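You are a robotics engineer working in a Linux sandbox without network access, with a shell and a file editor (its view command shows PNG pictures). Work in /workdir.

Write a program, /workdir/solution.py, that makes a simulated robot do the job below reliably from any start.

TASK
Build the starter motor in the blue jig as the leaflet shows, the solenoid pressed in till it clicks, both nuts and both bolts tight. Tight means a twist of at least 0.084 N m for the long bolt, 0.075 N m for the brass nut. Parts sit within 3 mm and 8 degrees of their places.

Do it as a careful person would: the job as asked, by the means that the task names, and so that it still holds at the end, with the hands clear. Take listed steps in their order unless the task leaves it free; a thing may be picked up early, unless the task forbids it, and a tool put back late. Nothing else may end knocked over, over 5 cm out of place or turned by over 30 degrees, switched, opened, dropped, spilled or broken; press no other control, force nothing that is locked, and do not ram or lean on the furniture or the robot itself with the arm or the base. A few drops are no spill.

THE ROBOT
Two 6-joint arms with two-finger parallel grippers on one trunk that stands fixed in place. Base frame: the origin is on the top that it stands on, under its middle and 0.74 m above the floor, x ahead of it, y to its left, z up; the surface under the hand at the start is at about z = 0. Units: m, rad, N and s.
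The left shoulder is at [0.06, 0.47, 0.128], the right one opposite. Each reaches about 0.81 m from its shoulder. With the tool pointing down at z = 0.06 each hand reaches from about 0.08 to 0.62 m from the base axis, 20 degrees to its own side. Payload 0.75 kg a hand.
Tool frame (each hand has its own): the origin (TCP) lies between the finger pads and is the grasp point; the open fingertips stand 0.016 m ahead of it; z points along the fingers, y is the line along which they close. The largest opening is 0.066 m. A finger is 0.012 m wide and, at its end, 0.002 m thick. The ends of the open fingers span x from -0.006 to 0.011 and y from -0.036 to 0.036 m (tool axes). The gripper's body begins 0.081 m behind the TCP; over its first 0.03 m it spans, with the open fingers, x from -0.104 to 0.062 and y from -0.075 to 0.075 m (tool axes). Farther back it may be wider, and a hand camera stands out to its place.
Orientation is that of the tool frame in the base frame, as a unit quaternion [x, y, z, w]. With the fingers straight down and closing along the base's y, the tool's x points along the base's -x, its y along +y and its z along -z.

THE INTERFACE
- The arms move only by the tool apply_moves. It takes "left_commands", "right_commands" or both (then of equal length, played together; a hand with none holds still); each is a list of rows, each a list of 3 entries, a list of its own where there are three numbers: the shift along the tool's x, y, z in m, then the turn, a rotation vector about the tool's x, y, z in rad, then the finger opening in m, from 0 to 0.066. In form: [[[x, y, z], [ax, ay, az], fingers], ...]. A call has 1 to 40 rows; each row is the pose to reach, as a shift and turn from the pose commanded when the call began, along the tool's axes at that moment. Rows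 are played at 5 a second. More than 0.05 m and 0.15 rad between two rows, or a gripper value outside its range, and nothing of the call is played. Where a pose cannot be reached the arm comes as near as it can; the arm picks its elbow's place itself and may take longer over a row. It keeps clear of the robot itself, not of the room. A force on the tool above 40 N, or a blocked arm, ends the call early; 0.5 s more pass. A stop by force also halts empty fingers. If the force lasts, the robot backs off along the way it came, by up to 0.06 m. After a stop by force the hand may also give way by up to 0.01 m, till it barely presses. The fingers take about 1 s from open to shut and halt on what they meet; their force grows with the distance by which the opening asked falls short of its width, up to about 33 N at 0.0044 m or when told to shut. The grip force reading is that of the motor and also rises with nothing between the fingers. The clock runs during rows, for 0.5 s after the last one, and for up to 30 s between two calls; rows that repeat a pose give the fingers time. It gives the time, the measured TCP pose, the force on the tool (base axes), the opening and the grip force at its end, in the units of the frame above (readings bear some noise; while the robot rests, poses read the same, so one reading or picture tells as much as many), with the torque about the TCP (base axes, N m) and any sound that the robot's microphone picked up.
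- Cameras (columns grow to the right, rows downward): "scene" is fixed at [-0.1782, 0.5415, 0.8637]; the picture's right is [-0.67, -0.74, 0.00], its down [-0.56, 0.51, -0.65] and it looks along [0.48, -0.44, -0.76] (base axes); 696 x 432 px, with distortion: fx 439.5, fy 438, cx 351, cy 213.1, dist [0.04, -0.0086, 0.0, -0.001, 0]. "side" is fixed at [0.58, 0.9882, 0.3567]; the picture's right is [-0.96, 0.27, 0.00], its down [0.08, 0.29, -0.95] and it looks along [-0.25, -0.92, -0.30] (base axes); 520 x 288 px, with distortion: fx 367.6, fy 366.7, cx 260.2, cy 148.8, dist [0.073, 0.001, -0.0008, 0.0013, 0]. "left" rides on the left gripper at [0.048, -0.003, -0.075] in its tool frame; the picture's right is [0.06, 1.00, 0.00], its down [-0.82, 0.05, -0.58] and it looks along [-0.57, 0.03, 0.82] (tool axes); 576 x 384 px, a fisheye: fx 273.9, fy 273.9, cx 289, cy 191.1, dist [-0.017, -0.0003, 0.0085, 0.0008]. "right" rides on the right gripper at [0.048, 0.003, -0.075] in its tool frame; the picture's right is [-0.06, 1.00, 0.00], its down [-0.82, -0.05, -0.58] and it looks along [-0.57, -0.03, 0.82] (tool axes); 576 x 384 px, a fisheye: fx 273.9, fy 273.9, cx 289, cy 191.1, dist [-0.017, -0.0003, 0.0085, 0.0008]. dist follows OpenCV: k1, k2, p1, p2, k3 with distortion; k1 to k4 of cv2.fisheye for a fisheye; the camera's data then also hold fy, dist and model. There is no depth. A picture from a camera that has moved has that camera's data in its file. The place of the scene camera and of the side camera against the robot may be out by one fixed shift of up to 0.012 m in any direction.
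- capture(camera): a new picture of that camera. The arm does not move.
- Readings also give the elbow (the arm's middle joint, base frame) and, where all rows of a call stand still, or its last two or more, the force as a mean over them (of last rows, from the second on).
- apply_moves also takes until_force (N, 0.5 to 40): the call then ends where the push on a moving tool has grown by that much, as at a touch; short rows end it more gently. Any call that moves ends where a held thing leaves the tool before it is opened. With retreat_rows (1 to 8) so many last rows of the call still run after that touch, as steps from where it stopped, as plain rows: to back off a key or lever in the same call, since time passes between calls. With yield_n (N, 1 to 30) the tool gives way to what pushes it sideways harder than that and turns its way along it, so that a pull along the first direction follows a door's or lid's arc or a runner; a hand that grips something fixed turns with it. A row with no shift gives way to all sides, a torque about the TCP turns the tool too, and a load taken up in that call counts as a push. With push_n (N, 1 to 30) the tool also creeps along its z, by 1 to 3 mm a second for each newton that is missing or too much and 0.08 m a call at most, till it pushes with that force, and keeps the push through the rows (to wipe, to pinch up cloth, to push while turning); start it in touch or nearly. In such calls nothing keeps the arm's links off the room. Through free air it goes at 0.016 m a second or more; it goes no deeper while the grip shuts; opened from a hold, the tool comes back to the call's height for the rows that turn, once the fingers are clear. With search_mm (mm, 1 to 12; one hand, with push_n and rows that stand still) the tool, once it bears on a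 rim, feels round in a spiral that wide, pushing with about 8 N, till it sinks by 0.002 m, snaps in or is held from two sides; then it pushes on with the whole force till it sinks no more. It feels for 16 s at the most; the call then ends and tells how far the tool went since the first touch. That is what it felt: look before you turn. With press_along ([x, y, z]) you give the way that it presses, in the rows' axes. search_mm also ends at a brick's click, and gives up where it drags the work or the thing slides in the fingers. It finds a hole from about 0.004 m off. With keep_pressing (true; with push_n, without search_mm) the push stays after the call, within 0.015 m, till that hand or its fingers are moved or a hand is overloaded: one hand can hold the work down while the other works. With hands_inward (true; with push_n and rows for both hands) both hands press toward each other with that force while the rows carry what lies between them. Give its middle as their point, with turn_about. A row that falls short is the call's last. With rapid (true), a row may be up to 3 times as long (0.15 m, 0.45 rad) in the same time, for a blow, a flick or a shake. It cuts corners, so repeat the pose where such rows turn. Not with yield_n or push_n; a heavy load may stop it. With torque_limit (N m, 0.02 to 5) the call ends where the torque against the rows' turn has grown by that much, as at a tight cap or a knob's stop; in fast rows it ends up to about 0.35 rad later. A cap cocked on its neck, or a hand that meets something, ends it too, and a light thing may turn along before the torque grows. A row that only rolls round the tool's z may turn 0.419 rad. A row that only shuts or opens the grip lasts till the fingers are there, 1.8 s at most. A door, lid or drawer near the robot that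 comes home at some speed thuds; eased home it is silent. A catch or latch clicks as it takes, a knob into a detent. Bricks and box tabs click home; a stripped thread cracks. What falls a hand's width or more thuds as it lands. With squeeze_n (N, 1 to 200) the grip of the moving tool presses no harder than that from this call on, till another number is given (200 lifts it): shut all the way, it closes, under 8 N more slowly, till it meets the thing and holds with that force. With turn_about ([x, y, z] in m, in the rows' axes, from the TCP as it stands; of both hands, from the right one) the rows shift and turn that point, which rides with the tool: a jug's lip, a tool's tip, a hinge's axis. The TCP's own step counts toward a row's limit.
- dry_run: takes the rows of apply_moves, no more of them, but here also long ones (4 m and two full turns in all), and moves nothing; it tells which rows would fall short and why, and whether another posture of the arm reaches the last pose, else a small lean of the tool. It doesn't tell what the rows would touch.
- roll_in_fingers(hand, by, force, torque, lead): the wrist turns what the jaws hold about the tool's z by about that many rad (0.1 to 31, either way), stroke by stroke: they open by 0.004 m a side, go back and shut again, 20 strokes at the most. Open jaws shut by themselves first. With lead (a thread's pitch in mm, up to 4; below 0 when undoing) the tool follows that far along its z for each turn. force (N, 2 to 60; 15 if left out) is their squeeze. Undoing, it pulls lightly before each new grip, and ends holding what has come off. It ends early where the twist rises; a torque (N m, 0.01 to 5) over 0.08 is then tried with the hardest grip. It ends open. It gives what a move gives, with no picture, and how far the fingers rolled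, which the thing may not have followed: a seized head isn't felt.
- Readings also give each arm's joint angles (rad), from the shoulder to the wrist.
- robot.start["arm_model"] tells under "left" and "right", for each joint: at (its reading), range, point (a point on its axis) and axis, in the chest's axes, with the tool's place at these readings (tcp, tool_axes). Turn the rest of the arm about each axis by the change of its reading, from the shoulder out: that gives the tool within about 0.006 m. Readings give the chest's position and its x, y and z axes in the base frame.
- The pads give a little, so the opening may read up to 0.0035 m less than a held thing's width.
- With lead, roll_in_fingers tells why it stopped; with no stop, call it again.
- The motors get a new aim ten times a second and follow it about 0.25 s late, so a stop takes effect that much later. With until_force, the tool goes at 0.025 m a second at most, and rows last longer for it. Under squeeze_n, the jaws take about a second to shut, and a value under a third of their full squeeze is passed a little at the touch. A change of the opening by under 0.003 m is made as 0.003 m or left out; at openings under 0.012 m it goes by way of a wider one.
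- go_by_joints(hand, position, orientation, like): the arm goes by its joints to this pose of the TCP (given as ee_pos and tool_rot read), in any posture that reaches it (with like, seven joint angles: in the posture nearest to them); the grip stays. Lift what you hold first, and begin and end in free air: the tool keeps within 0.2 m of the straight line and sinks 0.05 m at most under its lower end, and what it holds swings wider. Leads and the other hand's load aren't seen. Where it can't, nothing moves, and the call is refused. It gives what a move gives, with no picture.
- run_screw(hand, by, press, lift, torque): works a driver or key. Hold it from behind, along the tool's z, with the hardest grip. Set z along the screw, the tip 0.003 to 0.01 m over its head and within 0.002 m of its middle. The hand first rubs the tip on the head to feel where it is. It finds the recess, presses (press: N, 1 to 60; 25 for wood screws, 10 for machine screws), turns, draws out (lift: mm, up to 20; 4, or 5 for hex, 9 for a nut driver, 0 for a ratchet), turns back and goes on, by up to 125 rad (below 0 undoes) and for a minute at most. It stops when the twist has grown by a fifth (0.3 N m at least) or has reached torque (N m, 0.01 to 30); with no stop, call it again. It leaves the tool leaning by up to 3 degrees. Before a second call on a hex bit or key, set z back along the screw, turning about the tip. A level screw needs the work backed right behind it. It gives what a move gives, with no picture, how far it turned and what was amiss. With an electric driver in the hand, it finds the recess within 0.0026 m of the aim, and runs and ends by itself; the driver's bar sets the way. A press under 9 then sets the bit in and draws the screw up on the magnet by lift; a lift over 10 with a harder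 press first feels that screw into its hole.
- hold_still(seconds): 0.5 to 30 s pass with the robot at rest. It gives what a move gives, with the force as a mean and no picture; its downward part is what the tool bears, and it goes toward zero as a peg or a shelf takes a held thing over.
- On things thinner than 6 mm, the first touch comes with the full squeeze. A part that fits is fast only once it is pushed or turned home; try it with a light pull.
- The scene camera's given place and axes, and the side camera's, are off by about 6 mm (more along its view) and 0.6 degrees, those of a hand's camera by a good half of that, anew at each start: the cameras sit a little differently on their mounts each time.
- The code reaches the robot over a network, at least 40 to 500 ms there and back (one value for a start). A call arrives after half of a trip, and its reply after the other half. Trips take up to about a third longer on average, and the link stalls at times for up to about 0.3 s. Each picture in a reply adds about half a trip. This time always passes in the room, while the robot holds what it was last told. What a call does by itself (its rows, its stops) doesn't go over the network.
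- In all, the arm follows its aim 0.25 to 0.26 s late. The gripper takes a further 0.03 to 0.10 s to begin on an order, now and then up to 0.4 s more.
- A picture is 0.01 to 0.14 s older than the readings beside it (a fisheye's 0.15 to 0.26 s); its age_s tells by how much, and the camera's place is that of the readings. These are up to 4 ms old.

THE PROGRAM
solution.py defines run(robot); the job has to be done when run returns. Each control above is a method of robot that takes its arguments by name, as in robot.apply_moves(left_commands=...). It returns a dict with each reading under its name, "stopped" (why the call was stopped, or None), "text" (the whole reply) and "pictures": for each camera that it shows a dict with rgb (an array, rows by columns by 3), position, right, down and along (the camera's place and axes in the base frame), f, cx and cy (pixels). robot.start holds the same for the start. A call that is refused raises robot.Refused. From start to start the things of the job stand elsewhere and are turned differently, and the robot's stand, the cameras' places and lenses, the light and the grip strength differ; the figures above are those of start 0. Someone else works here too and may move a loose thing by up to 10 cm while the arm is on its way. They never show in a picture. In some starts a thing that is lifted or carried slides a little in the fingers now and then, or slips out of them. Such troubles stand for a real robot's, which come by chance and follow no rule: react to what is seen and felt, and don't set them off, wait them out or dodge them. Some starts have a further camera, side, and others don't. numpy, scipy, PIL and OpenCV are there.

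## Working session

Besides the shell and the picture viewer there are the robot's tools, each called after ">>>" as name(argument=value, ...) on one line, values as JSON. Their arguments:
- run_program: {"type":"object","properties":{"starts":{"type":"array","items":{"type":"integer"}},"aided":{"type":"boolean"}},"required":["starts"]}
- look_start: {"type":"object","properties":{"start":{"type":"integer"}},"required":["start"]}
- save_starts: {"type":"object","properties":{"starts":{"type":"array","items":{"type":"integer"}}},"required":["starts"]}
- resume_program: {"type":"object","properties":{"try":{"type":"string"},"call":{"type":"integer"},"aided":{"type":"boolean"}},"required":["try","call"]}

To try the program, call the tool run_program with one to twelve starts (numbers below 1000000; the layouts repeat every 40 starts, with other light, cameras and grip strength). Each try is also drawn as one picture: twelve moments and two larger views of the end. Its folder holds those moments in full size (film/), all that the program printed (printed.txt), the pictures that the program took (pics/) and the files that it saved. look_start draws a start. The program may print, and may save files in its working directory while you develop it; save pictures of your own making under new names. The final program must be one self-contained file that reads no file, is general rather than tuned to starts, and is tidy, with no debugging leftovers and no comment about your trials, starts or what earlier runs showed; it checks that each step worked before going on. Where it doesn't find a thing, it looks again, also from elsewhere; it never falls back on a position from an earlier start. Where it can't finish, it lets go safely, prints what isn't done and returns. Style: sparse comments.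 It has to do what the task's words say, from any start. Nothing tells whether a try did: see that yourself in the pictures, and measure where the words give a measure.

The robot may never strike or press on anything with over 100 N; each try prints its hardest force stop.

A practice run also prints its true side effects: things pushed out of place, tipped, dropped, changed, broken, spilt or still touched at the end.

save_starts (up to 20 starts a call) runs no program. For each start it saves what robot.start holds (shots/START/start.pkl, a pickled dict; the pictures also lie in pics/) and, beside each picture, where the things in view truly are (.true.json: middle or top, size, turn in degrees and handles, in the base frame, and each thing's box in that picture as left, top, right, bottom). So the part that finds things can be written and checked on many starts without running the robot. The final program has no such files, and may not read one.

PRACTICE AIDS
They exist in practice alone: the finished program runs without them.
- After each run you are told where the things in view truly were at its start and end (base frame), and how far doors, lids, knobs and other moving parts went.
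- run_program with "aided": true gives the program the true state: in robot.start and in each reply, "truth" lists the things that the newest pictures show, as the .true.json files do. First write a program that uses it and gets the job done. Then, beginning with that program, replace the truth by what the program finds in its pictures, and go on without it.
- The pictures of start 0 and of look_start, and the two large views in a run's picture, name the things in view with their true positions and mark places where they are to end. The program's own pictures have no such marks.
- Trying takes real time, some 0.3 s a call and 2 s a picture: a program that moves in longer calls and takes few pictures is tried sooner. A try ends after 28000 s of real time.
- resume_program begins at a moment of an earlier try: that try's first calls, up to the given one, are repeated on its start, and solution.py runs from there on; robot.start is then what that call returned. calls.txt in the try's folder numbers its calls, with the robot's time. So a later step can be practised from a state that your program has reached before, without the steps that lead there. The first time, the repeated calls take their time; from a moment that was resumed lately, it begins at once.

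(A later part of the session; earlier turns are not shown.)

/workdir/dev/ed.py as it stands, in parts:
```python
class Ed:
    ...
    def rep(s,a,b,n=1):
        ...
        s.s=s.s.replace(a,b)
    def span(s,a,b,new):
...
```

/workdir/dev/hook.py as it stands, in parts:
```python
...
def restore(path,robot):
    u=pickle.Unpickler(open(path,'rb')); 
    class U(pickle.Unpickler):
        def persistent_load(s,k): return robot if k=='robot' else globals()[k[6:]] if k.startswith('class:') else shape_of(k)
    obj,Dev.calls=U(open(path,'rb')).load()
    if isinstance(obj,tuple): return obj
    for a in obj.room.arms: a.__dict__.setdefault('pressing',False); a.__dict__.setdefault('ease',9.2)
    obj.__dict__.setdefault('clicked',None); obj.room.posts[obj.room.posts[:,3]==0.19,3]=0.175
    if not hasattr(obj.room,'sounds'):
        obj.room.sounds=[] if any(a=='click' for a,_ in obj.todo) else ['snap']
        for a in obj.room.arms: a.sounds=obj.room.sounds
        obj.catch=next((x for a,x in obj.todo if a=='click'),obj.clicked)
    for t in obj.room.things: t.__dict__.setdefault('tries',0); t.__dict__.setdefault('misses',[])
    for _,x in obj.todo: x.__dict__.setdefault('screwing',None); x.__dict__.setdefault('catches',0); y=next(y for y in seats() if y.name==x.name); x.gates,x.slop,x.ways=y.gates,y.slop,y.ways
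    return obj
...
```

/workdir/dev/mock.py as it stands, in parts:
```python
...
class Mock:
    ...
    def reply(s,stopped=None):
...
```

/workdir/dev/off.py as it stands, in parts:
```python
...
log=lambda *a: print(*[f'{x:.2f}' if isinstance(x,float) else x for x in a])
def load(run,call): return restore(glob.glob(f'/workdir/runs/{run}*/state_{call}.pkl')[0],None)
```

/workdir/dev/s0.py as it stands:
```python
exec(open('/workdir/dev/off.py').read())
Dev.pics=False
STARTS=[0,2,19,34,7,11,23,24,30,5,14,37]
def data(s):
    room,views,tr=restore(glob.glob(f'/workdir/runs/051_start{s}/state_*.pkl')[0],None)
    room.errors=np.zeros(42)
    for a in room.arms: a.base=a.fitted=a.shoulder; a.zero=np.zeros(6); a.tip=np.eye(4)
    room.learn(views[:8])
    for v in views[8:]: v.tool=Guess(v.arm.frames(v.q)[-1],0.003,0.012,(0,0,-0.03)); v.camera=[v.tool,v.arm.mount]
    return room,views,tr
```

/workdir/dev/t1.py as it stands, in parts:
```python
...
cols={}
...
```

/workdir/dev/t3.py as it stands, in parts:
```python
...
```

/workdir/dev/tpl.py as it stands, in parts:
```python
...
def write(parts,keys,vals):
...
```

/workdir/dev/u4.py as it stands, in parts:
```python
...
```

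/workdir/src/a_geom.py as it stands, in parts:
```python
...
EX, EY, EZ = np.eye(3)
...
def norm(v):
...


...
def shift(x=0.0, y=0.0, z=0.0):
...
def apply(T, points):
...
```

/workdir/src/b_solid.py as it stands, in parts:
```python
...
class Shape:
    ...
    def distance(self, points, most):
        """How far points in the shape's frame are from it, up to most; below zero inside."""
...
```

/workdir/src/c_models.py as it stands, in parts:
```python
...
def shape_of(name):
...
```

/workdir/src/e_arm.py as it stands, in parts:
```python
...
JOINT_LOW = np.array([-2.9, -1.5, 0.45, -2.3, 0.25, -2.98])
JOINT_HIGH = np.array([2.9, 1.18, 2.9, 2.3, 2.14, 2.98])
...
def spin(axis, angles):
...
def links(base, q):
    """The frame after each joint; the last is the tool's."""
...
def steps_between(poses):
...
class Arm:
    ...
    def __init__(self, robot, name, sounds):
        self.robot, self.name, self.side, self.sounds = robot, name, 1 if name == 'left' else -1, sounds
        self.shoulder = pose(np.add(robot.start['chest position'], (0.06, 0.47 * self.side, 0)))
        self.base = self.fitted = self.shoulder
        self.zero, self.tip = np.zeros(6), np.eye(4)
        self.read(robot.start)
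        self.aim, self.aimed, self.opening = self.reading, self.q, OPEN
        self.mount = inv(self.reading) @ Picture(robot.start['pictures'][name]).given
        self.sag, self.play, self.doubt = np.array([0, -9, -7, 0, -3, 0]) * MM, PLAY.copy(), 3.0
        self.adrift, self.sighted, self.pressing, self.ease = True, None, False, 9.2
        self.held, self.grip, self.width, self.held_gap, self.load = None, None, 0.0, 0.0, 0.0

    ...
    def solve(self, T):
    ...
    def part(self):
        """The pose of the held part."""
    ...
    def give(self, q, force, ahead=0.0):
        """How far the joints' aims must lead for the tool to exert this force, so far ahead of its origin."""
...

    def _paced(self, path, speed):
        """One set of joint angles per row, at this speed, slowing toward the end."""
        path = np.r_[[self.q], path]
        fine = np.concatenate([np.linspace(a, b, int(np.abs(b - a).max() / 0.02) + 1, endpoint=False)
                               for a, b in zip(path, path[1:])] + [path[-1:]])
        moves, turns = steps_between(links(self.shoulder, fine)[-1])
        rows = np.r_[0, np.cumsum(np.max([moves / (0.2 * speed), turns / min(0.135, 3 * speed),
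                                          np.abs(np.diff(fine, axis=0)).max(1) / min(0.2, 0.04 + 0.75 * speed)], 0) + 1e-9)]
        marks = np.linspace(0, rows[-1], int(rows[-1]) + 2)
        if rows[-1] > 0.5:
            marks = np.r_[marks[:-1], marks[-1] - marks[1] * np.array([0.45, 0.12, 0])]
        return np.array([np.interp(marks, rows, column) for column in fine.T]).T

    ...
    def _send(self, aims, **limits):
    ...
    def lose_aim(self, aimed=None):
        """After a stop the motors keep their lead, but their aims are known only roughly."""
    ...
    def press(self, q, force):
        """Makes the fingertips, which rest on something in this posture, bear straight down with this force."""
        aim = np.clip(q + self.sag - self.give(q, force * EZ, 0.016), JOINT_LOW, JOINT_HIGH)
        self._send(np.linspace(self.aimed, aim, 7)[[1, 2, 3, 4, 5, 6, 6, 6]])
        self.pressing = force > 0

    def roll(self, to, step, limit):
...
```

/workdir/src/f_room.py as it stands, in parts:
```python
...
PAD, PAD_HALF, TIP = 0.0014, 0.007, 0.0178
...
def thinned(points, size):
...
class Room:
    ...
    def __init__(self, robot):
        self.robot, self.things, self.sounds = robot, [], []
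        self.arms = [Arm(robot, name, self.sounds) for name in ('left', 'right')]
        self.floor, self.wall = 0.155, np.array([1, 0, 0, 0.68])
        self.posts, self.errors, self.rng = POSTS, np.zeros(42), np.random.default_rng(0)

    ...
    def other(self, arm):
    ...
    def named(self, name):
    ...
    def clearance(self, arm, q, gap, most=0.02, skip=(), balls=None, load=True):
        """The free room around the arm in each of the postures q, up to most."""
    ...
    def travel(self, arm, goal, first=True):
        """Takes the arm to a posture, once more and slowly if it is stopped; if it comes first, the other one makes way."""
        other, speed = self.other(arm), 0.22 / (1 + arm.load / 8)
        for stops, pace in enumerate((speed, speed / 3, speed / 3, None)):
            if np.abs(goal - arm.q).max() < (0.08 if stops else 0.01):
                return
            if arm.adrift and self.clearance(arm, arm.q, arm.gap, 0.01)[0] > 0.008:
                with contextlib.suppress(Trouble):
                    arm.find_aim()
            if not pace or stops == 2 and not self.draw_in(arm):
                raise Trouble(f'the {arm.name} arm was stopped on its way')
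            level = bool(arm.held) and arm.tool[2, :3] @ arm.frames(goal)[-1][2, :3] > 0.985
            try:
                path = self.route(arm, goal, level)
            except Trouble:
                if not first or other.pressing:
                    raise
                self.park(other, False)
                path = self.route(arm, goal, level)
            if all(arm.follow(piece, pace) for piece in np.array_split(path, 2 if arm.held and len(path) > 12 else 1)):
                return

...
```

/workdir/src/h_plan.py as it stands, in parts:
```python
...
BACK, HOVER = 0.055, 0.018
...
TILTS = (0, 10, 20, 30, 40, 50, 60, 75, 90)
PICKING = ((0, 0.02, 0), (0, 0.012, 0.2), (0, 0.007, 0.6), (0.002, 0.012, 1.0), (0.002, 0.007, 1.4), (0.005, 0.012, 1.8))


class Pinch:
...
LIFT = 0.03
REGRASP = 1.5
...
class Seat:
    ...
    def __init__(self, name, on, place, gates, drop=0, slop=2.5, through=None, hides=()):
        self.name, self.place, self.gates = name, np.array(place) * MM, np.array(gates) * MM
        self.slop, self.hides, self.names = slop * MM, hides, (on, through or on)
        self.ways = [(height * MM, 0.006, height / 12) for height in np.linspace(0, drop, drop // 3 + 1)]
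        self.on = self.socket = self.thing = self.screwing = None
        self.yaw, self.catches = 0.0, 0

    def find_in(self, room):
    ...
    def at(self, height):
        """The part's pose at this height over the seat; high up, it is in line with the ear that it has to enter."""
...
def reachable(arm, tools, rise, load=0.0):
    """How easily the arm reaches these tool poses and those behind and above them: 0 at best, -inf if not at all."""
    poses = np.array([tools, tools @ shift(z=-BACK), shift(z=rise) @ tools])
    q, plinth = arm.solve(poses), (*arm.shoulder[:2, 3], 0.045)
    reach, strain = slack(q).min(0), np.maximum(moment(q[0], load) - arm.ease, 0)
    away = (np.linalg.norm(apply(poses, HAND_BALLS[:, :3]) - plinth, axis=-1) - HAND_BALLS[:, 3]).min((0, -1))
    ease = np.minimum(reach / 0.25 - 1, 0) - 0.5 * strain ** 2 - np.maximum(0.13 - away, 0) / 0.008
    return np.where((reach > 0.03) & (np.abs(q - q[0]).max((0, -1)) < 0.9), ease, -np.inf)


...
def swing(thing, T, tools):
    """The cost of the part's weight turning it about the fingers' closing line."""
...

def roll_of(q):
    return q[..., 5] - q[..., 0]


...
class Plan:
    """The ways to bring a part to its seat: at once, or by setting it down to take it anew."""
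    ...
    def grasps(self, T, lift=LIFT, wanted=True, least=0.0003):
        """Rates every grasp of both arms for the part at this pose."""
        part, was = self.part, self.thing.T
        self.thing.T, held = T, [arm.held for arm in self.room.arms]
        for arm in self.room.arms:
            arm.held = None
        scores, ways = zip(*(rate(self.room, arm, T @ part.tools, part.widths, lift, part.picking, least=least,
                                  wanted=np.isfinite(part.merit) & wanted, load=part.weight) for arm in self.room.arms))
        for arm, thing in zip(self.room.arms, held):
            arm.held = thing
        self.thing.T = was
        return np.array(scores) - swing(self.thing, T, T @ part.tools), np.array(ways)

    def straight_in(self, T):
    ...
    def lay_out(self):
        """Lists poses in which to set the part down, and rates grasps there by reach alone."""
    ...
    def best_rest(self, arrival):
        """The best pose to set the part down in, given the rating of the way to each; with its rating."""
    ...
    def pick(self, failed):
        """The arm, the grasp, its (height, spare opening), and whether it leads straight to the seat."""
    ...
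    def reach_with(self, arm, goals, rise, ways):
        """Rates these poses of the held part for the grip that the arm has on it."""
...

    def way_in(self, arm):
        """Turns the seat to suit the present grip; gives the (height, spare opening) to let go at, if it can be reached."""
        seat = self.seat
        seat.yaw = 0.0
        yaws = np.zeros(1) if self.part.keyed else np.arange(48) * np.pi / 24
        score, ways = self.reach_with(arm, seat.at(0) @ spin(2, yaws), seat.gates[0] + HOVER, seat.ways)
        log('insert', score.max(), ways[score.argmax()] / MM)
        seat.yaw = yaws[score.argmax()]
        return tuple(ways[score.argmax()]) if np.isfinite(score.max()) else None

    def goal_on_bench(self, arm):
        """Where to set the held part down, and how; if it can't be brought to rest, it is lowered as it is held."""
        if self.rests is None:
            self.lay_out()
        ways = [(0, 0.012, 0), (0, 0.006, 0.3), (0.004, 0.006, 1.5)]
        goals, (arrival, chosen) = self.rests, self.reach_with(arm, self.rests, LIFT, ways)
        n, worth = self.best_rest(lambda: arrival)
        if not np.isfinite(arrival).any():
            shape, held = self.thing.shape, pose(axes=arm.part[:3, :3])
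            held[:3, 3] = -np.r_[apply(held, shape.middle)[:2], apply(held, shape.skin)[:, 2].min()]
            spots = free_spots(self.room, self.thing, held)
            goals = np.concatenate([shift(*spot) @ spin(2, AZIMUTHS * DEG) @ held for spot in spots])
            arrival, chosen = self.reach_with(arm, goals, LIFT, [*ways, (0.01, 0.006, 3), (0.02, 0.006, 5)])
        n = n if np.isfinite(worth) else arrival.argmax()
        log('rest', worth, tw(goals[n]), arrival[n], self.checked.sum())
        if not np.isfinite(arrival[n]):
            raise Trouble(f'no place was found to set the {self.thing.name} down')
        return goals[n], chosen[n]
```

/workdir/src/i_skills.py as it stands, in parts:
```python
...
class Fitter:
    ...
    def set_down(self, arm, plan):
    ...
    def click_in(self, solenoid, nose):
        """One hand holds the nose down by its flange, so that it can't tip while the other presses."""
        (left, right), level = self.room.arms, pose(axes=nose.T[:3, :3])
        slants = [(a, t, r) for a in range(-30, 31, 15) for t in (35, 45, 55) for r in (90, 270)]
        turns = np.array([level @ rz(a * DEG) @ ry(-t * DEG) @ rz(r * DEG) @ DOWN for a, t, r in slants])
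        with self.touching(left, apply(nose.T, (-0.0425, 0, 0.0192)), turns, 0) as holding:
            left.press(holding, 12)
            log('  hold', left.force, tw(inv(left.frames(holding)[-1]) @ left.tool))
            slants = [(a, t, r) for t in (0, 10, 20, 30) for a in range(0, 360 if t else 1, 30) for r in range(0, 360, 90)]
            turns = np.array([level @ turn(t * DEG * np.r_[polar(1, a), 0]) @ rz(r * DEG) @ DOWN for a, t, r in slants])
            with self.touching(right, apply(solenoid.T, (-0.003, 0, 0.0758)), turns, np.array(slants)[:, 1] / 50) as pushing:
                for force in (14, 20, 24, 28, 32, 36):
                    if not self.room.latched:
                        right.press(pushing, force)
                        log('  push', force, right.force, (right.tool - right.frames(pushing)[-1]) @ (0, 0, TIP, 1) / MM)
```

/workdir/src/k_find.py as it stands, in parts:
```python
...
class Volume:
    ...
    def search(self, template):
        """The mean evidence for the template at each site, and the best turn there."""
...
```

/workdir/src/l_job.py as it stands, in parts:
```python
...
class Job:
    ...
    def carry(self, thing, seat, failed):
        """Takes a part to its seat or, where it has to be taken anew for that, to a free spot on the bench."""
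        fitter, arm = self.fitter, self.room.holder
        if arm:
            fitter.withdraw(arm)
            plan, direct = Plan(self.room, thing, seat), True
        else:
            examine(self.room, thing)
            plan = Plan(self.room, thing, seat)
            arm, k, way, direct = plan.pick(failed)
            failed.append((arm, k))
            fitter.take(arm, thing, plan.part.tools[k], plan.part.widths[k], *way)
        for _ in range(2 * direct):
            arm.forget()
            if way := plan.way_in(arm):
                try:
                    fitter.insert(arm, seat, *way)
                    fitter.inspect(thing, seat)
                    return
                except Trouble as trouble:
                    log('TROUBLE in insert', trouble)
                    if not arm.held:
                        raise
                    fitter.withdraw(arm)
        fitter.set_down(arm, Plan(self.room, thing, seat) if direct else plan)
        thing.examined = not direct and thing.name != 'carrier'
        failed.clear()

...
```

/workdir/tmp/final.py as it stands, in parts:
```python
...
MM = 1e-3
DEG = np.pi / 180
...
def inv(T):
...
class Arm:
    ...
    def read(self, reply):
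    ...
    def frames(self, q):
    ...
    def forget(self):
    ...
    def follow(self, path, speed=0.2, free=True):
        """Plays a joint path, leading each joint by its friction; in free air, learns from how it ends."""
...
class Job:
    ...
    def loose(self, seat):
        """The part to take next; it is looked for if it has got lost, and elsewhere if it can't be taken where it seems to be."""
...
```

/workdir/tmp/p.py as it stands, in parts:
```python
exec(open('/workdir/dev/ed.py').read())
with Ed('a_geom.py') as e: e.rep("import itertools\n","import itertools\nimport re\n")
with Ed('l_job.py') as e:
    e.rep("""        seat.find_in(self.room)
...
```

```bash
cd /workdir; cat dev/off.py; cat > tmp/t4.py <<'E'
import sys; sys.argv=['x']
exec(open('/workdir/dev/off.py').read())
np.set_printoptions(precision=1)
import pickle
for run,c0,a,b in (('066_start1004',709,715,750),('062_start193',None,1620,1660),('066_start1009',None,645,675)):
    import re
    call=int(re.search(r'CHECKPOINT click solenoid rss \d+ (\d+)',open(f'/workdir/runs/{run}/log.txt').read()).group(1))
    job=load(run,call); room=job.room; nose=room.named('nose')[0]
    f=open(f'/workdir/runs/{run}/follow.pkl','rb'); print(run)
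    while True:
        try: r=pickle.load(f)
        except EOFError: break
        if a<=r['call']<=b:
            arm=room.arms[r['name']=='right']; arm.forget()
            P=lambda q:(inv(nose.T)@arm.frames(q)[-1]@(0,0,TIP,1))[:3]/MM
            print(r['call'],r['name'][0],'from',P(r['q0']),'goal',P(r['tail'][-1]),'got',P(r['q1']),'F',r['force'],r['whole'],r['adrift'],'dq',(r['q1']-r['tail'][-1])/DEG)
E
python3 tmp/t4.py
```

```text
import sys,os,glob
sys.path.insert(0,'/workdir/dev')
exec(open('/workdir/dev/lib.py').read())
os.chdir('/workdir/tmp')
exec(open('/workdir/dev/hook.py').read())
log=lambda *a: print(*[f'{x:.2f}' if isinstance(x,float) else x for x in a])
def load(run,call): return restore(glob.glob(f'/workdir/runs/{run}*/state_{call}.pkl')[0],None)
066_start1004
716 l from [-65.3  14.1  48. ] goal [-41.7   0.4  22.7] got [-41.7   0.3  23. ] F [ 1.8 -0.2  2.7] True False dq [-0.  -0.  -0.1  0.2  0.1 -0.3]
717 l from [-41.7   0.3  23. ] goal [-41.7   0.4  16.7] got [-39.4   2.   22.6] F [2.  0.2 8.5] True False dq [ 0.1 -0.3 -0.3 -0.8  0.3 -0.4]
720 r from [106.2  -1.9 144.1] goal [ 73.    0.1 192.7] got [ 78.    5.6 189.8] F [-6.5 -7.8 -4.4] True False dq [-0.  -0.   0.3 -1.9  0.2  0.2]
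722 r from [ 78.    5.6 189.8] goal [ 67.5   0.  178.5] got [ 69.8   3.1 175. ] F [1.1 2.2 3.4] True False dq [-0.   0.   0.4 -1.  -0.2 -0.1]
723 r from [ 69.8   3.1 175. ] goal [ 67.5   0.  178.5] got [ 69.2   2.3 180.3] F [-1.5 -2.2 -3.3] True False dq [-0.   0.  -0.5 -0.7  0.4  0.2]
724 r from [ 69.2   2.3 180.3] goal [ 67.5   0.  178.5] got [ 68.2   1.5 178.5] F [5.9 9.4 3.9] True False dq [-0.  -0.  -0.  -0.3 -0.  -0.2]
725 r from [ 68.2   1.5 178.5] goal [ 67.5   0.  178.5] got [ 69.1  -0.1 178.5] F [2.9 4.7 0.4] True False dq [-0.  -0.  -0.  -0.2  0.4  0. ]
728 r from [ 69.1  -0.7 178.3] goal [ 53.7  -0.2 144.1] got [ 54.5   0.7 141.7] F [1.1 2.9 3.2] True False dq [-0.   0.4 -0.4 -0.2  0.5  0.1]
729 r from [ 54.5   0.7 141.7] goal [ 53.7  -0.2 144.1] got [ 53.9   0.3 141.1] F [4.5 6.6 1.7] True False dq [ 0.   0.1  0.3 -0.1 -0.3  0.1]
730 r from [ 53.9   0.3 141.1] goal [ 53.7  -0.2 144.1] got [ 54.2   0.2 146.3] F [-1.7 -2.1 -3.7] True False dq [ 0.   0.1 -0.6 -0.2  0.6  0.1]
731 r from [ 54.2   0.2 146.3] goal [ 53.7  -0.2 144.1] got [ 53.9  -0.1 143. ] F [ 6.7 10.   2.7] True False dq [ 0.   0.   0.1 -0.1 -0.1 -0.1]
732 r from [ 53.9  -0.1 143. ] goal [ 53.7  -0.1 138.1] got [ 53.7  -0.2 140.9] F [6.7 9.8 5.6] True False dq [-0.  -0.1 -0.3  0.   0.2 -0.2]
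738 r from [ 55.7  -0.2 139.7] goal [ 67.5  -0.2 193.6] got [ 66.8  -0.5 187.5] F [-2.8 -4.1 -3. ] True True dq [ 0.1  0.6  0.  -0.2  0.1 -0.1]
739 r from [ 66.8  -0.5 187.5] goal [ 67.5  -0.2 193.6] got [ 66.6  -0.5 192.9] F [ 2.1  4.  -1.1] True True dq [ 0.1  0.1 -0.1 -0.  -0.1  0.3]
741 l from [-30.4   8.8  39.4] goal [-66.1  14.9  62.9] got [-46.3  15.5  94.3] F [ 2.8 -1.7 -3.2] True False dq [-1.1 -1.8 -1.7 -4.  -0.  -0.7]
742 l from [-46.3  15.5  94.3] goal [-66.1  14.9  62.9] got [-50.5  14.7  87.9] F [ 0.1 -0.2  1.1] True False dq [-0.8 -1.6 -0.9 -3.6 -0.1 -0.4]
743 l from [-50.5  14.7  87.9] goal [-66.1  14.9  62.9] got [-52.8  13.1  82. ] F [-0.6  0.7  2. ] True False dq [-0.6 -1.1 -0.5 -3.6  0.2 -0. ]
744 l from [-52.8  13.1  82. ] goal [-66.1  14.9  62.9] got [-54.   12.6  78.2] F [-0.8 -0.6  1.9] True False dq [-0.7 -1.1 -0.  -3.2 -0.4 -0. ]
745 l from [-54.   12.6  78.2] goal [-66.1  14.9  62.9] got [-56.9  12.   75.5] F [-4.1  1.2  0.3] True False dq [-0.4 -0.7 -0.  -2.9  0.3 -0. ]
746 l from [-56.9  12.   75.5] goal [-66.1  14.9  62.9] got [-57.7  13.9  74. ] F [-1.   1.3  0.6] True False dq [-0.3 -0.7 -0.  -2.5 -0.2 -0.4]
747 l from [-57.7  13.9  74. ] goal [-57.8  14.1 174. ] got [-55.6  16.7 184. ] F [ 2.  -2.  -3.4] True False dq [ 0.5 -0.3 -0.7 -1.6  0.2 -0.3]
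749 l from [-55.8  17.1 186.3] goal [ -76.6 -157.1   40.7] got [ -61.1 -148.4   55.7] F [-0.4 -1.1  2.7] True False dq [-0.2  0.8 -3.9  1.6  1.5 -1.1]
062_start193
1620 l from [-42.7   2.2  21.5] goal [-43.1   0.7  21.4] got [-43.    1.   21.9] F [ 6.1 -3.7 -1.5] True False dq [ 0.1 -0.   0.1 -0.3 -0.   0.5]
1621 l from [-43.    1.   21.9] goal [-43.1   0.8  15.4] got [-41.    1.1  21.6] F [-0.8  1.8 10.2] True False dq [ 0.1 -0.5 -0.1 -0.8  0.3  0.1]
1624 r from [116.2   1.7  89.5] goal [ 73.8  -0.7 192.3] got [ 79.1  10.5 188.3] F [-5.4 -8.4 -5. ] True False dq [-0.1  0.3 -0.  -3.  -0.1  0.1]
1626 r from [ 79.1  10.5 188.3] goal [ 67.7  -0.9 177.4] got [ 70.5   6.8 172.1] F [2.4 2.8 3.5] True False dq [ 0.1  0.1  0.6 -2.3 -0.8 -0.1]
1627 r from [ 70.5   6.8 172.1] goal [ 67.7  -0.9 177.4] got [ 71.    4.3 174.8] F [ 2.4  3.9 -1.6] True False dq [ 0.1 -0.   0.3 -1.9 -0.2 -0.1]
1628 r from [ 71.    4.3 174.8] goal [ 67.7  -0.9 177.4] got [ 69.4   1.9 175.4] F [-1.9 -1.8 -1.3] True False dq [ 0.1 -0.1  0.4 -1.1 -0.2 -0.1]
1629 r from [ 69.4   1.9 175.4] goal [ 67.7  -0.9 177.4] got [ 69.4   1.9 175.6] F [-2.3 -3.4 -2. ] True False dq [ 0.1 -0.   0.2 -1.1 -0.2  0. ]
1630 r from [ 69.4   1.9 175.6] goal [ 67.7  -0.9 177.4] got [ 68.4   0.6 177.9] F [-5.1 -7.  -4.4] True False dq [ 0.1 -0.  -0.1 -0.6 -0.   0. ]
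1631 r from [ 68.4   0.6 177.9] goal [ 67.7  -0.9 177.4] got [ 68.7  -1.  176.2] F [0.8 0.5 2.6] True False dq [ 0.1  0.   0.1 -0.3  0.2  0. ]
1634 r from [ 68.9  -0.9 174.1] goal [ 54.3  -0.8 142.7] got [ 54.1   1.9 143.9] F [-0.2 -0.4  2.7] True False dq [-0.1  0.2 -0.5 -0.2  0.1  0.2]
1635 r from [ 54.1   1.9 143.9] goal [ 54.3  -0.8 142.7] got [ 54.1   1.3 143. ] F [3.4 6.1 0.7] True False dq [-0.1  0.2 -0.3 -0.2 -0.  -0. ]
1636 r from [ 54.1   1.3 143. ] goal [ 54.3  -0.8 142.7] got [ 54.6   1.  141.7] F [ 6.7 10.4  3.3] True False dq [-0.1  0.2 -0.1 -0.2 -0.1 -0. ]
1637 r from [ 54.6   1.  141.7] goal [ 54.3  -0.8 142.7] got [ 55.4   0.3 141.8] F [6.7 9.8 1.9] True False dq [-0.1 -0.   0.2 -0.1 -0.  -0.2]
1638 r from [ 55.4   0.3 141.8] goal [ 54.3  -0.8 142.7] got [ 55.   -1.8 143.2] F [ 0.2  1.  -2.3] True False dq [ 0.1  0.  -0.2 -0.1  0.4  0.2]
1639 r from [ 55.   -1.8 143.2] goal [ 54.3  -0.8 142.7] got [ 54.5  -1.1 140.7] F [3.3 4.9 0.4] True False dq [ 0.1 -0.1  0.5 -0.1 -0.3  0. ]
1640 r from [ 54.5  -1.1 140.7] goal [ 54.3  -0.7 136.7] got [ 55.   -1.4 140.4] F [ 6.5 10.   4.5] True False dq [ 0.  -0.7  0.6 -0.  -0.5 -0.1]
1647 r from [ 63.7  -2.5 139. ] goal [ 67.9  -0.8 192.3] got [ 68.2   0.4 189.8] F [-6.  -8.6 -6.1] True True dq [-0.   0.6 -0.7 -0.3  0.7 -0.1]
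1649 l from [-34.9  12.9  48.3] goal [-67.9  14.6  61.6] got [-49.3  15.8  98.8] F [ 2.  -1.  -3.3] True False dq [-0.7 -2.3 -1.9 -4.3  0.6 -0.9]
1650 l from [-49.3  15.8  98.8] goal [-67.9  14.6  61.6] got [-51.5  13.7  92.3] F [0.4 0.7 2.7] True False dq [-0.6 -2.1 -0.9 -4.3  0.4 -0.5]
1651 l from [-51.5  13.7  92.3] goal [-67.9  14.6  61.6] got [-52.5  14.1  87.9] F [ 1.4 -1.   3.3] True False dq [-0.6 -1.7 -0.9 -3.8  0.2 -0.7]
1652 l from [-52.5  14.1  87.9] goal [-52.7  13.1 187.9] got [-45.6  12.5 225.7] F [ 0.6 -1.1 -3.6] True False dq [ 0.5 -1.9 -2.2 -4.1  0.3 -1.3]
1654 l from [-46.1  12.2 227.1] goal [   0.3 -193.7   36.9] got [  24.5 -194.    73.1] F [-0.9  7.  -0.9] True False dq [-0.5 -0.6 -6.1 -0.3  2.8 -1.1]
1656 l from [  24.5 -194.    73.1] goal [  65.5 -178.5   37.4] got [  86.6 -175.2   69.6] F [-0.8  9.8 -1.4] True False dq [ 0.1  0.5 -7.3 -0.3  3.1  0.1]
1659 r from [ 66.9   1.3 189.8] goal [478.   38.9 218.8] got [477.5  36.8 228.2] F [4.  1.5 3.7] True False dq [ 0.3 -1.4 -0.2 -0.1 -0.3 -0.1]
066_start1009
645 l from [-66.6  15.5  46.6] goal [-42.6   0.7  21.9] got [-42.4   1.6  24.7] F [-4.3  4.2  1.3] True False dq [ 0.1 -0.2 -0.1 -0.2  0.2  0. ]
646 l from [-42.4   1.6  24.7] goal [-42.6   0.7  21.9] got [-43.    1.3  22.6] F [ 0.8 -1.2  2.4] True False dq [ 0.1 -0.1  0.1 -0.1 -0.1  0. ]
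647 l from [-43.    1.3  22.6] goal [-42.6   0.7  15.9] got [-42.4   1.2  21.1] F [-1.7  4.7  8.3] True False dq [ 0.1 -0.5 -0.2 -0.1  0.3 -0.5]
650 r from [108.6   2.5 148.3] goal [ 60.5   0.3 193. ] got [ 65.8   6.7 191. ] F [-6.6 -7.8 -5.4] True False dq [-0.1  0.3 -0.1 -2.1  0.4 -0.2]
652 r from [ 65.8   6.7 191. ] goal [ 61.1   0.4 177. ] got [ 63.5   3.6 173.6] F [6.5 8.7 4.3] True False dq [ 0.   0.5 -0.1 -1.1  0.3 -0. ]
653 r from [ 63.5   3.6 173.6] goal [ 61.1   0.4 177. ] got [ 63.3   2.2 174.5] F [7.1 8.8 4.4] True False dq [ 0.  -0.2  0.8 -0.7 -0.5  0.2]
654 r from [ 63.3   2.2 174.5] goal [ 61.1   0.4 177. ] got [ 62.6   1.8 177.4] F [-3.6 -6.  -3.2] True False dq [ 0.  -0.2  0.2 -0.6 -0.2 -0.3]
655 r from [ 62.6   1.8 177.4] goal [ 61.1   0.4 177. ] got [ 62.3   1.3 177.4] F [-5.8 -7.2 -4.8] True False dq [-0.  -0.2  0.2 -0.3 -0.1  0.1]
658 r from [ 62.4   0.9 177.9] goal [ 61.4   0.3 139.9] got [ 61.7   1.9 138.4] F [7.3 8.6 3.2] True False dq [ 0.   0.4 -0.3 -0.4  0.2  0.1]
659 r from [ 61.7   1.9 138.4] goal [ 61.4   0.3 139.9] got [ 62.4   1.2 138.2] F [6.  8.  3.3] True False dq [ 0.   0.2  0.  -0.4  0.1  0.1]
660 r from [ 62.4   1.2 138.2] goal [ 61.4   0.3 139.9] got [ 61.8   1.  138.6] F [ 0.5  0.9 -3.6] True False dq [-0.   0.1  0.  -0.1 -0.  -0.2]
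661 r from [ 61.8   1.  138.6] goal [ 61.4   0.3 139.9] got [ 61.9   1.3 139.4] F [ 0.9  2.2 -2.2] True False dq [-0.1  0.1 -0.  -0.2 -0.  -0.2]
662 r from [ 61.9   1.3 139.4] goal [ 61.4   0.3 133.9] got [ 61.6   1.3 138.1] F [6.5 9.2 6.5] True False dq [-0.1 -0.5  0.  -0.2 -0.2 -0.2]
666 r from [ 61.    1.5 136.8] goal [ 61.5   0.5 191.9] got [ 62.5   0.3 193.6] F [-5.9 -7.6 -4.5] True False dq [-0.1 -0.3  0.2  0.1 -0.1  0.1]
668 l from [-45.5   1.3  21.6] goal [-67.3  15.   62. ] got [-66.9  15.9  61.4] F [ 2.  -1.4 -3.5] True False dq [ 0.1  0.2 -0.3 -0.1  0.1 -0.1]
670 r from [ 62.2   0.2 193.9] goal [ 128.5 -142.7   43.7] got [ 129.1 -142.1   44.8] F [-0.4  1.9  2.3] True False dq [-0.1 -0.2  0.1 -0.1  0.   0. ]
672 r from [ 129.1 -142.1   44.8] goal [ 167.4 -176.6   35.8] got [ 166.8 -176.6   39.2] F [ 1.5  5.9 -0.3] True False dq [-0.  -0.4 -0.3  0.1  0.4 -0. ]
675 r from [ 167.1 -176.7   39.1] goal [ 131.6 -127.2   25.5] got [ 131.7 -127.6   24.8] F [-3.3 -5.2 -1.2] True False dq [-0.  -0.2  0.4  0.1 -0.6 -0.1]
```

```bash
cd /workdir; python3 - <<'E'
import re,glob,collections
d=collections.defaultdict(list)
for f in sorted(glob.glob('runs/06[246]*/log.txt')):
    cur=None
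    for l in open(f):
        m=re.search(r'CHECKPOINT place (\w+)',l)
        if m: cur=m.group(1)
        m=re.search(r'\] insert (\S+)',l)
        if m: d[cur].append((float(m.group(1)),f.split('/')[1][-4:]))
for k,v in d.items():
    v.sort(); print(k,len(v),'median',v[len(v)//2][0],v[:9])
E
cat tmp/t1.py; cat tmp/t3.py
```

```text
nose 29 median -0.08 [(-0.43, 't192'), (-0.4, '1009'), (-0.25, 't199'), (-0.23, '1024'), (-0.23, 't203'), (-0.21, 't198'), (-0.19, 't196'), (-0.16, '1011'), (-0.16, '1014')]
pinion 27 median -1.08 [(-1.51, '1011'), (-1.48, 't203'), (-1.35, 't196'), (-1.26, 't194'), (-1.26, 't199'), (-1.25, 't191'), (-1.23, '1009'), (-1.21, 't182'), (-1.2, '1007')]
ring 27 median -0.23 [(-0.46, 't215'), (-0.45, 't196'), (-0.43, '1023'), (-0.43, 't191'), (-0.4, '1002'), (-0.39, 't186'), (-0.39, 't193'), (-0.36, 't185'), (-0.35, 't203')]
carrier 27 median -1.33 [(-1.76, 't191'), (-1.75, '1002'), (-1.74, 't192'), (-1.67, '1004'), (-1.56, 't189'), (-1.52, '1007'), (-1.51, 't195'), (-1.5, '1014'), (-1.5, 't193')]
planet 90 median -1.13 [(-inf, '1007'), (-inf, '1007'), (-inf, '1024'), (-inf, '1024'), (-inf, 't191'), (-inf, 't191'), (-inf, 't195'), (-inf, 't195'), (-inf, 't215')]
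bearing 31 median -0.01 [(-0.32, 't198'), (-0.29, 't194'), (-0.22, '1002'), (-0.22, '1023'), (-0.21, 't182'), (-0.2, '1011'), (-0.16, '1009'), (-0.16, '1014'), (-0.14, 't191')]
armature 29 median -0.0 [(-0.14, '1024'), (-0.14, 't196'), (-0.13, 't199'), (-0.1, 't189'), (-0.1, 't203'), (-0.09, '1011'), (-0.09, 't195'), (-0.06, 't194'), (-0.05, 't194')]
barrel 32 median -0.88 [(-inf, '1002'), (-inf, '1004'), (-inf, '1004'), (-inf, 't193'), (-2.13, '1002'), (-1.92, 't193'), (-1.91, '1023'), (-1.82, 't193'), (-1.76, 't189')]
plunger 27 median -0.13 [(-0.26, '1007'), (-0.25, '1002'), (-0.25, '1004'), (-0.25, '1007'), (-0.25, '1011'), (-0.25, '1023'), (-0.25, '1024'), (-0.25, 't189'), (-0.25, 't190')]
solenoid 46 median -0.16 [(-inf, '1002'), (-inf, '1002'), (-inf, '1002'), (-inf, '1002'), (-inf, '1002'), (-inf, '1002'), (-inf, '1002'), (-inf, '1002'), (-inf, '1024')]
brushes 26 median -0.43 [(-1.14, 't193'), (-0.99, 't192'), (-0.91, 't215'), (-0.86, '1014'), (-0.62, '1007'), (-0.6, 't182'), (-0.57, 't189'), (-0.53, 't186'), (-0.52, 't190')]
nut 49 median -0.0 [(-0.14, '1023'), (-0.13, 't191'), (-0.05, '1014'), (-0.04, 't193'), (-0.02, 't186'), (-0.02, 't193'), (-0.01, '1001'), (-0.01, '1023'), (-0.01, 't220')]
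cover 26 median -0.12 [(-0.39, 't192'), (-0.38, 't195'), (-0.37, '1024'), (-0.34, 't215'), (-0.33, 't194'), (-0.32, 't194'), (-0.29, 't189'), (-0.27, '1011'), (-0.26, '1001')]
bolt 46 median -0.0 [(-0.37, '1023'), (-0.37, '1023'), (-0.17, 't215'), (-0.09, '1014'), (-0.06, 't185'), (-0.02, 't182'), (-0.01, 't186'), (-0.01, 't194'), (-0.01, 't198')]
import sys; sys.argv=['x']
exec(open('/workdir/dev/off.py').read())
np.set_printoptions(precision=2)
job=load('066_start1023',1190); room=job.room
L,R=room.arms
seat=job.todo[0][1]; seat.find_in(room); th=job.loose(seat)
plan=Plan(room,th,seat); arm,k,way,direct=plan.pick([])
grasp=plan.part.tools[k]; before=arm.solve(th.T@grasp@shift(z=-BACK)); print(arm.name,k,before, 'at grasp', arm.solve(th.T@grasp))
R.q=np.array([-0.2*R.side,-0.45,1.9,0,1.3,0]); L.gap=L.opening=0.03
path=_route(room,L,before,False)
for q in list(path[::3])+[before,arm.solve(th.T@grasp@shift(z=-0.028)),arm.solve(th.T@grasp)]:
    fr=L.frames(q); cov=room.named('cover')[0]
    hp=apply(fr[-1],hand_points(0.03)[0]); lp=link_points(fr)
    d=lambda p:np.min([t.shape.distance(apply(inv(t.T),p),0.15) for t in room.things if t.seated and not t.covered],0)
    print(q,'tool',fr[-1][:3,3]/MM,'wrist',fr[3][:3,3]/MM,'free',room.clearance(L,q,0.03,0.05)[0]/MM,'hand',d(hp).min()/MM,(apply(inv(fr[-1]),hp[d(hp).argmin()])/MM).round(),'link',d(lp).min()/MM)
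import sys; sys.argv=['x']
exec(open('/workdir/dev/off.py').read())
import re
W={'barrel':5.7,'solenoid':6,'armature':4,'nose':3}
for d in sorted(glob.glob('/workdir/runs/06[246]*')):
    cur=None; out=[]
    for l in open(d+'/log.txt'):
        if m:=re.search(r'CHECKPOINT (\w+) (\w+)',l): cur=m.group(2) if m.group(1)=='place' else None
        if cur in W and 'route True' in l:
            a,b=[np.array(x.split(),float) for x in re.findall(r'\[([-0-9. ]+)\]',l)[-2:]]
            out.append(f'{cur[:3]} {moment(a,W[cur]):.1f}>{moment(b,W[cur]):.1f}')
        if cur in W and ('draw in' in l or 'blocked' in l or 'passed its limit' in l): out.append('**'+('draw' if 'draw' in l else 'blk' if 'blocked' in l else 'F')+'**')
    print(d[-13:],' '.join(out))
```

```bash
cd /workdir; sed -n 1,30p src/a_geom.py; grep -n "def distance" -A14 src/b_solid.py; cat > tmp/e1.py <<'E'
exec(open('/workdir/dev/ed.py').read())
with Ed('h_plan.py') as e:
    e.rep('''    ease = np.minimum(reach / 0.25 - 1, 0) - 0.5 * strain ** 2 - np.maximum(0.13 - away, 0) / 0.008
''','''    stretch = np.maximum(0.8 - np.minimum(q[0], q[2])[..., 2], 0)
    ease = np.minimum(reach / 0.25 - 1, 0) - np.maximum(0.13 - away, 0) / 0.008
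    ease -= 0.5 * strain ** 2 + 3 * np.maximum(strain - 1, 0) + 8 * load * stretch ** 2
''')
    e.rep('''        self.yaw, self.catches = 0.0, 0
''','''        self.yaw, self.catches, self.detours = 0.0, 0, 0
''')
    e.rep('''(0.005, 0.012, 1.8))
''','''(0.005, 0.012, 1.8))
RESTING = ((0, 0.012, 0), (0, 0.006, 0.3), (0.004, 0.006, 1.5))
''')
    e.rep('''def roll_of(q):''','''def crowding(room, tools, spare=0.025):
    """The cost of the hand's body passing close by what is built."""
    skin, free = thinned(shape_of('palm').skin, 0.012), np.full(len(tools), spare)
    points = np.concatenate([apply(tools @ shift(z=-back), skin) for back in (0, BACK / 2, BACK)], 1)
    for thing in room.things:
        if thing.seated and not thing.covered:
            i, j = np.nonzero(np.linalg.norm(points - thing.middle, axis=-1) < thing.shape.radius + spare)
            if len(i):
                np.minimum.at(free, i, thing.shape.distance(apply(inv(thing.T), points[i, j]), spare))
    return 3 * (1 - free / spare)


def roll_of(q):''')
    e.rep('''        return np.array(scores) - swing(self.thing, T, T @ part.tools), np.array(ways)
''','''        scores = np.array(scores) - swing(self.thing, T, T @ part.tools)
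        k = np.isfinite(scores).any(0)
        scores[:, k] -= crowding(self.room, T @ part.tools[k])
        return scores, np.array(ways)
''')
    e.span('''    def way_in(self, arm):''','''        if not np.isfinite(arrival).any():''','''    def arrivals(self, arm):
        """Rates the poses in which to set the held part down, for the grip that the arm has on it."""
        if self.rests is None:
            self.lay_out()
        return self.reach_with(arm, self.rests, LIFT, RESTING)

    def way_in(self, arm):
        """Turns the seat to suit the present grip; gives the (height, spare opening) to let go at, unless a new grip is better."""
        seat = self.seat
        seat.yaw = 0.0
        yaws = np.zeros(1) if self.part.keyed else np.arange(48) * np.pi / 24
        score, ways = self.reach_with(arm, seat.at(0) @ spin(2, yaws), seat.gates[0] + HOVER, seat.ways)
        log('insert', score.max(), ways[score.argmax()] / MM)
        if not np.isfinite(score.max()):
            return None
        if score.max() < -REGRASP - 1:
            arrival = self.arrivals(arm)[0]
            if self.best_rest(lambda: arrival)[1] - seat.detours > score.max():
                return None
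        seat.yaw = yaws[score.argmax()]
        return tuple(ways[score.argmax()])

    def goal_on_bench(self, arm):
        """Where to set the held part down, and how; if it can't be brought to rest, it is lowered as it is held."""
        (arrival, chosen), goals = self.arrivals(arm), self.rests
        n, worth = self.best_rest(lambda: arrival)
''')
    e.rep('''LIFT, [*ways, (0.01,''','''LIFT, [*RESTING, (0.01,''')
with Ed('l_job.py') as e:
    e.rep('''        fitter.set_down(arm, Plan(self.room, thing, seat) if direct else plan)
''','''        seat.detours += direct
        fitter.set_down(arm, Plan(self.room, thing, seat) if direct else plan)
''')
with Ed('e_arm.py') as e:
    e.span('''    def _paced(self, path, speed):''','''        marks = np.linspace(0, rows[-1]''','''    def _paced(self, path, speed):
        """One set of joint angles per row, at this speed or one for each posture, slowing toward the end."""
        path = np.r_[[self.q], path]
        counts = (np.abs(np.diff(path, axis=0)).max(1) / 0.02).astype(int) + 1
        fine = np.concatenate([np.linspace(a, b, n, endpoint=False) for a, b, n in zip(path, path[1:], counts)] + [path[-1:]])
        moves, turns = steps_between(links(self.shoulder, fine)[-1])
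        speed, bends = np.repeat(speed * np.ones(len(counts)), counts), np.abs(np.diff(fine, axis=0)).max(1)
        rows = np.r_[0, np.cumsum(np.max([moves / (0.2 * speed), turns / np.minimum(0.135, 3 * speed),
                                          bends / np.minimum(0.2, 0.04 + 0.75 * speed)], 0) + 1e-9)]
''')
    e.rep('''        """Makes the fingertips, which rest on something in this posture, bear straight down with this force."""
        aim = np.clip(q + self.sag - self.give(q, force * EZ, 0.016), JOINT_LOW, JOINT_HIGH)
        self._send(np.linspace(self.aimed, aim, 7)[[1, 2, 3, 4, 5, 6, 6, 6]])
        self.pressing = force > 0
''','''        """Makes the fingertips, which rest on something in this posture, bear straight down; tells whether they still do."""
        aim = np.clip(q + self.sag - self.give(q, force * EZ, 0.016), JOINT_LOW, JOINT_HIGH)
        self.pressing = force > 0
        return self._send(np.linspace(self.aimed, aim, 7)[[1, 2, 3, 4, 5, 6, 6, 6]])
''')
with Ed('f_room.py') as e:
    e.rep('''            if all(arm.follow(piece, pace) for piece in np.array_split(path, 2 if arm.held and len(path) > 12 else 1)):
''','''            free = ndimage.minimum_filter1d(self.clearance(arm, path, arm.gap), 7)
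            paces, pieces = pace * np.clip(free / 0.02, 0.3, 1), 2 if arm.held and len(path) > 12 else 1
            if all(map(arm.follow, np.array_split(path, pieces), np.array_split(paces, pieces))):
''')
with Ed('i_skills.py') as e:
    e.rep('''                    if not self.room.latched:
                        right.press(pushing, force)
                        log('  push', force, right.force, (right.tool - right.frames(pushing)[-1]) @ (0, 0, TIP, 1) / MM)''','''                    if not self.room.latched and not right.press(pushing, force):
                        # An overload ends the push of both hands.
                        left.lose_aim()
                        left.press(holding, 12)
                    log('  push', force, right.force, left.force, (right.tool - right.frames(pushing)[-1]) @ (0, 0, TIP, 1) / MM, (left.tool - left.frames(holding)[-1]) @ (0, 0, TIP, 1) / MM, self.room.sounds)''')
E
cat dev/ed.py
```

```text
"""Builds the geared starter motor in the blue jig.

Every thing is found by fitting a solid model to the edges in the pictures. Lengths are in
metres, except in the model tables, which are in millimetres. Poses are 4 x 4 matrices.
"""
import contextlib
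import functools
import itertools
import re

import cv2
import numpy as np
from scipy import ndimage
from scipy.sparse.csgraph import dijkstra
from scipy.spatial import ConvexHull, cKDTree
from scipy.spatial.transform import Rotation

cv2.setNumThreads(1)
MM = 1e-3
DEG = np.pi / 180
EX, EY, EZ = np.eye(3)


# ---------------------------------------------------------------- geometry

def unit(v):
    v = np.asarray(v, float)
    return v / np.maximum(np.linalg.norm(v, axis=-1, keepdims=True), 1e-12)


183:    def distance(self, points, most):
184-        """How far points in the shape's frame are from it, up to most; below zero inside."""
185-        cells = np.clip(((points - self.origin) / self.cell + 0.5).astype(int), 0, np.array(self.grid.shape) - 1)
186-        away = np.minimum(self.surface.query(points, distance_upper_bound=most + self.cell)[0], most + self.cell)
187-        return np.where(self.grid[tuple(cells.T)] > 0, -away, away) - 0.5 * self.cell
188-
189-    def hides(self, points, eye):
190-        """Which of the points this shape hides from the eye; all in the shape's frame."""
191-        start = ((points - self.origin) / self.cell + 0.5).astype('f4')
192-        way = unit(eye - points).astype('f4') + np.float32(1e-9)
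193-        size = np.array(self.grid.shape, 'f4')
194-        t0, t1 = (0.01 - start) / way, (size - 0.01 - start) / way
195-        enter = np.maximum(np.minimum(t0, t1).max(1), 0)
196-        leave = np.minimum(np.maximum(t0, t1).min(1), np.linalg.norm(eye - points, axis=1) / self.cell)
197-        hidden = np.zeros(len(points), bool)
class Ed:
    def __init__(s,n): s.p='/workdir/src/'+n; s.s=open(s.p).read()
    def __enter__(s): return s
    def __exit__(s,t,*a):
        if t is None: open(s.p,'w').write(s.s)
    def rep(s,a,b,n=1):
        assert s.s.count(a)==n,(s.s.count(a),a)
        s.s=s.s.replace(a,b)
    def span(s,a,b,new):
        i=s.s.index(a); j=s.s.index(b,i+1) if b else len(s.s)
        s.s=s.s[:i]+new+s.s[j:]
```

```bash
cd /workdir; python3 - <<'E'
s=open('tmp/e1.py').read()
i=s.index('''    e.rep(\'\'\'        """Makes the fingertips, which rest'''); j=s.index("with Ed('f_room.py')")
s=s[:i]+s[j:s.index("with Ed('i_skills.py')")]
open('tmp/e1.py','w').write(s)
E
cp -r src tmp/src_bak12; python3 tmp/e1.py; grep -n "other(" src/*.py dev/hook.py dev/u4.py dev/x8.py
```

```text
src/f_room.py:68:    def other(self, arm):
src/f_room.py:121:        other = self.other(arm)
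src/f_room.py:213:        other, speed = self.other(arm), 0.22 / (1 + arm.load / 8)
src/f_room.py:269:        other = self.other(arm)
src/g_look.py:52:        eye, other = Sight.product(view.camera), room.other(view.arm)
src/i_skills.py:33:        room, watcher = self.room, self.room.other(arm)
src/i_skills.py:136:        watcher = self.room.other(arm)
src/i_skills.py:142:        views, thing = [View(arm), View(self.room.other(arm))], arm.held
src/i_skills.py:163:        views, bolt, middle = [View(arm), View(self.room.other(arm))], arm.held, shape_of('head').middle
src/i_skills.py:247:        watcher, spot = self.room.other(arm), seat.at(watched - 0.004)[:3, 3]
src/k_find.py:47:        camera, other = Sight.product(view.camera), room.other(view.arm)
```

```bash
cd /workdir; sed -i -E 's/(self\.room|room|self)\.other\((view\.arm|arm)\)/\2.other/g' src/*.py; cat > tmp/e2.py <<'E'
exec(open('/workdir/dev/ed.py').read())
with Ed('f_room.py') as e:
    e.rep('''    def other(self, arm):
        return self.arms[arm is self.arms[0]]

''','')
    e.rep('''for name in ('left', 'right')]
''','''for name in ('left', 'right')]
        self.arms[1].other, self.arms[0].other = self.arms
''')
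with Ed('e_arm.py') as e:
    e.rep('''        self.adrift, self.sighted, self.pressing, self.ease = True, None, False, 9.2
''','''        self.other, self.adrift, self.sighted, self.pressing, self.ease = None, True, None, False, 9.2
''')
    e.rep('''        self.sounds += re.findall(r'\\b(snap|click|pop)\\b', reply['text'])
''','''        self.sounds += re.findall(r'\\b(snap|click|pop)\\b', reply['text'])
        if reply['stopped'] and self.other.pressing:
            # A stop ends the other hand's push, too.
            self.other.read(reply)
            self.other.lose_aim()
''')
    e.rep('''        self._send(np.linspace(self.aimed, aim, 7)[[1, 2, 3, 4, 5, 6, 6, 6]])
        self.pressing = force > 0
''','''        if not np.allclose(aim, self.aimed):
            self._send(np.linspace(self.aimed, aim, 7)[[1, 2, 3, 4, 5, 6, 6, 6]])
        self.pressing = force > 0
''')
with Ed('i_skills.py') as e:
    e.rep('''                        right.press(pushing, force)
                        log('  push', force, right.force, (right.tool - right.frames(pushing)[-1]) @ (0, 0, TIP, 1) / MM)''','''                        left.press(holding, 12)
                        right.press(pushing, force)
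                        log('  push', force, right.force, left.force, (right.tool - right.frames(pushing)[-1]) @ (0, 0, TIP, 1) / MM, (left.tool - left.frames(holding)[-1]) @ (0, 0, TIP, 1) / MM, self.room.sounds)''')
s=open('/workdir/dev/hook.py').read()
s=s.replace("    obj.__dict__.setdefault('clicked',None);","    obj.room.arms[1].other,obj.room.arms[0].other=obj.room.arms\n    obj.__dict__.setdefault('clicked',None);").replace("x.__dict__.setdefault('catches',0);","x.__dict__.setdefault('catches',0); x.__dict__.setdefault('detours',0);")
open('/workdir/dev/hook.py','w').write(s)
E
python3 tmp/e2.py; grep -n "\.other" src/*.py | cut -c1-170; cat > tmp/t5.py <<'E'
import sys; sys.argv=['x']
exec(open('/workdir/dev/off.py').read())
np.set_printoptions(precision=2)
import time
for run,call in (('066_start1023',1190),('066_start1002',461),('066_start1004',488)):
    job=load(run,call); room=job.room; t=time.process_time()
    seat=job.todo[0][1]; seat.find_in(room); th=job.loose(seat)
    plan=Plan(room,th,seat); arm,k,way,direct=plan.pick([])
    T=th.T@plan.part.tools[k]
    print(run,th.name,th.middle,arm.name,direct,'crowd',crowding(room,T[None]),arm.solve(T),time.process_time()-t)
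    if not direct:
        arm.held,arm.grip,arm.width,arm.load=th,inv(plan.part.tools[k]),plan.part.widths[k],plan.part.weight; arm.q=arm.solve(shift(z=0.03)@T)
        print('way_in',plan.way_in(arm)); plan.goal_on_bench(arm)
E
python3 tmp/t5.py; dev/go.sh 066_start1004 709 'STOP=11' x8.py
```

```text
src/e_arm.py:87:        self.other, self.adrift, self.sighted, self.pressing, self.ease = None, True, None, False, 9.2
src/e_arm.py:214:        if reply['stopped'] and self.other.pressing:
src/e_arm.py:216:            self.other.read(reply)
src/e_arm.py:217:            self.other.lose_aim()
src/f_room.py:56:        self.arms[1].other, self.arms[0].other = self.arms
src/f_room.py:119:        other = arm.other
src/f_room.py:211:        other, speed = arm.other, 0.22 / (1 + arm.load / 8)
src/f_room.py:267:        other = arm.other
src/g_look.py:52:        eye, other = Sight.product(view.camera), view.arm.other
src/i_skills.py:33:        room, watcher = self.room, arm.other
src/i_skills.py:136:        watcher = arm.other
src/i_skills.py:142:        views, thing = [View(arm), View(arm.other)], arm.held
src/i_skills.py:163:        views, bolt, middle = [View(arm), View(arm.other)], arm.held, shape_of('head').middle
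src/i_skills.py:247:        watcher, spot = arm.other, seat.at(watched - 0.004)[:3, 3]
src/k_find.py:47:        camera, other = Sight.product(view.camera), view.arm.other
plan left [np.int64(3), np.int64(12)] True -1.62 -1.30 [ 0. 20.]
066_start1023 bolt [ 0.49 -0.05  0.07] left True crowd [0.] [-0.82  0.74  0.86 -0.3   0.9   0.53] 0.5405925869999999
plan right [np.int64(7), np.int64(0)] True -2.24 -1.00 [ 0. 20.]
066_start1002 barrel [ 0.25 -0.43  0.04] right True crowd [0.] [-0.45 -0.07  2.42  0.51  1.51 -2.63] 1.594919505
plan right [np.int64(11), np.int64(0)] True -2.22 -1.00 [ 0. 20.]
066_start1004 barrel [ 0.14 -0.27  0.04] right True crowd [0.] [ 0.49 -0.08  2.45  0.63  1.5  -2.64] 1.6222701959999997
```

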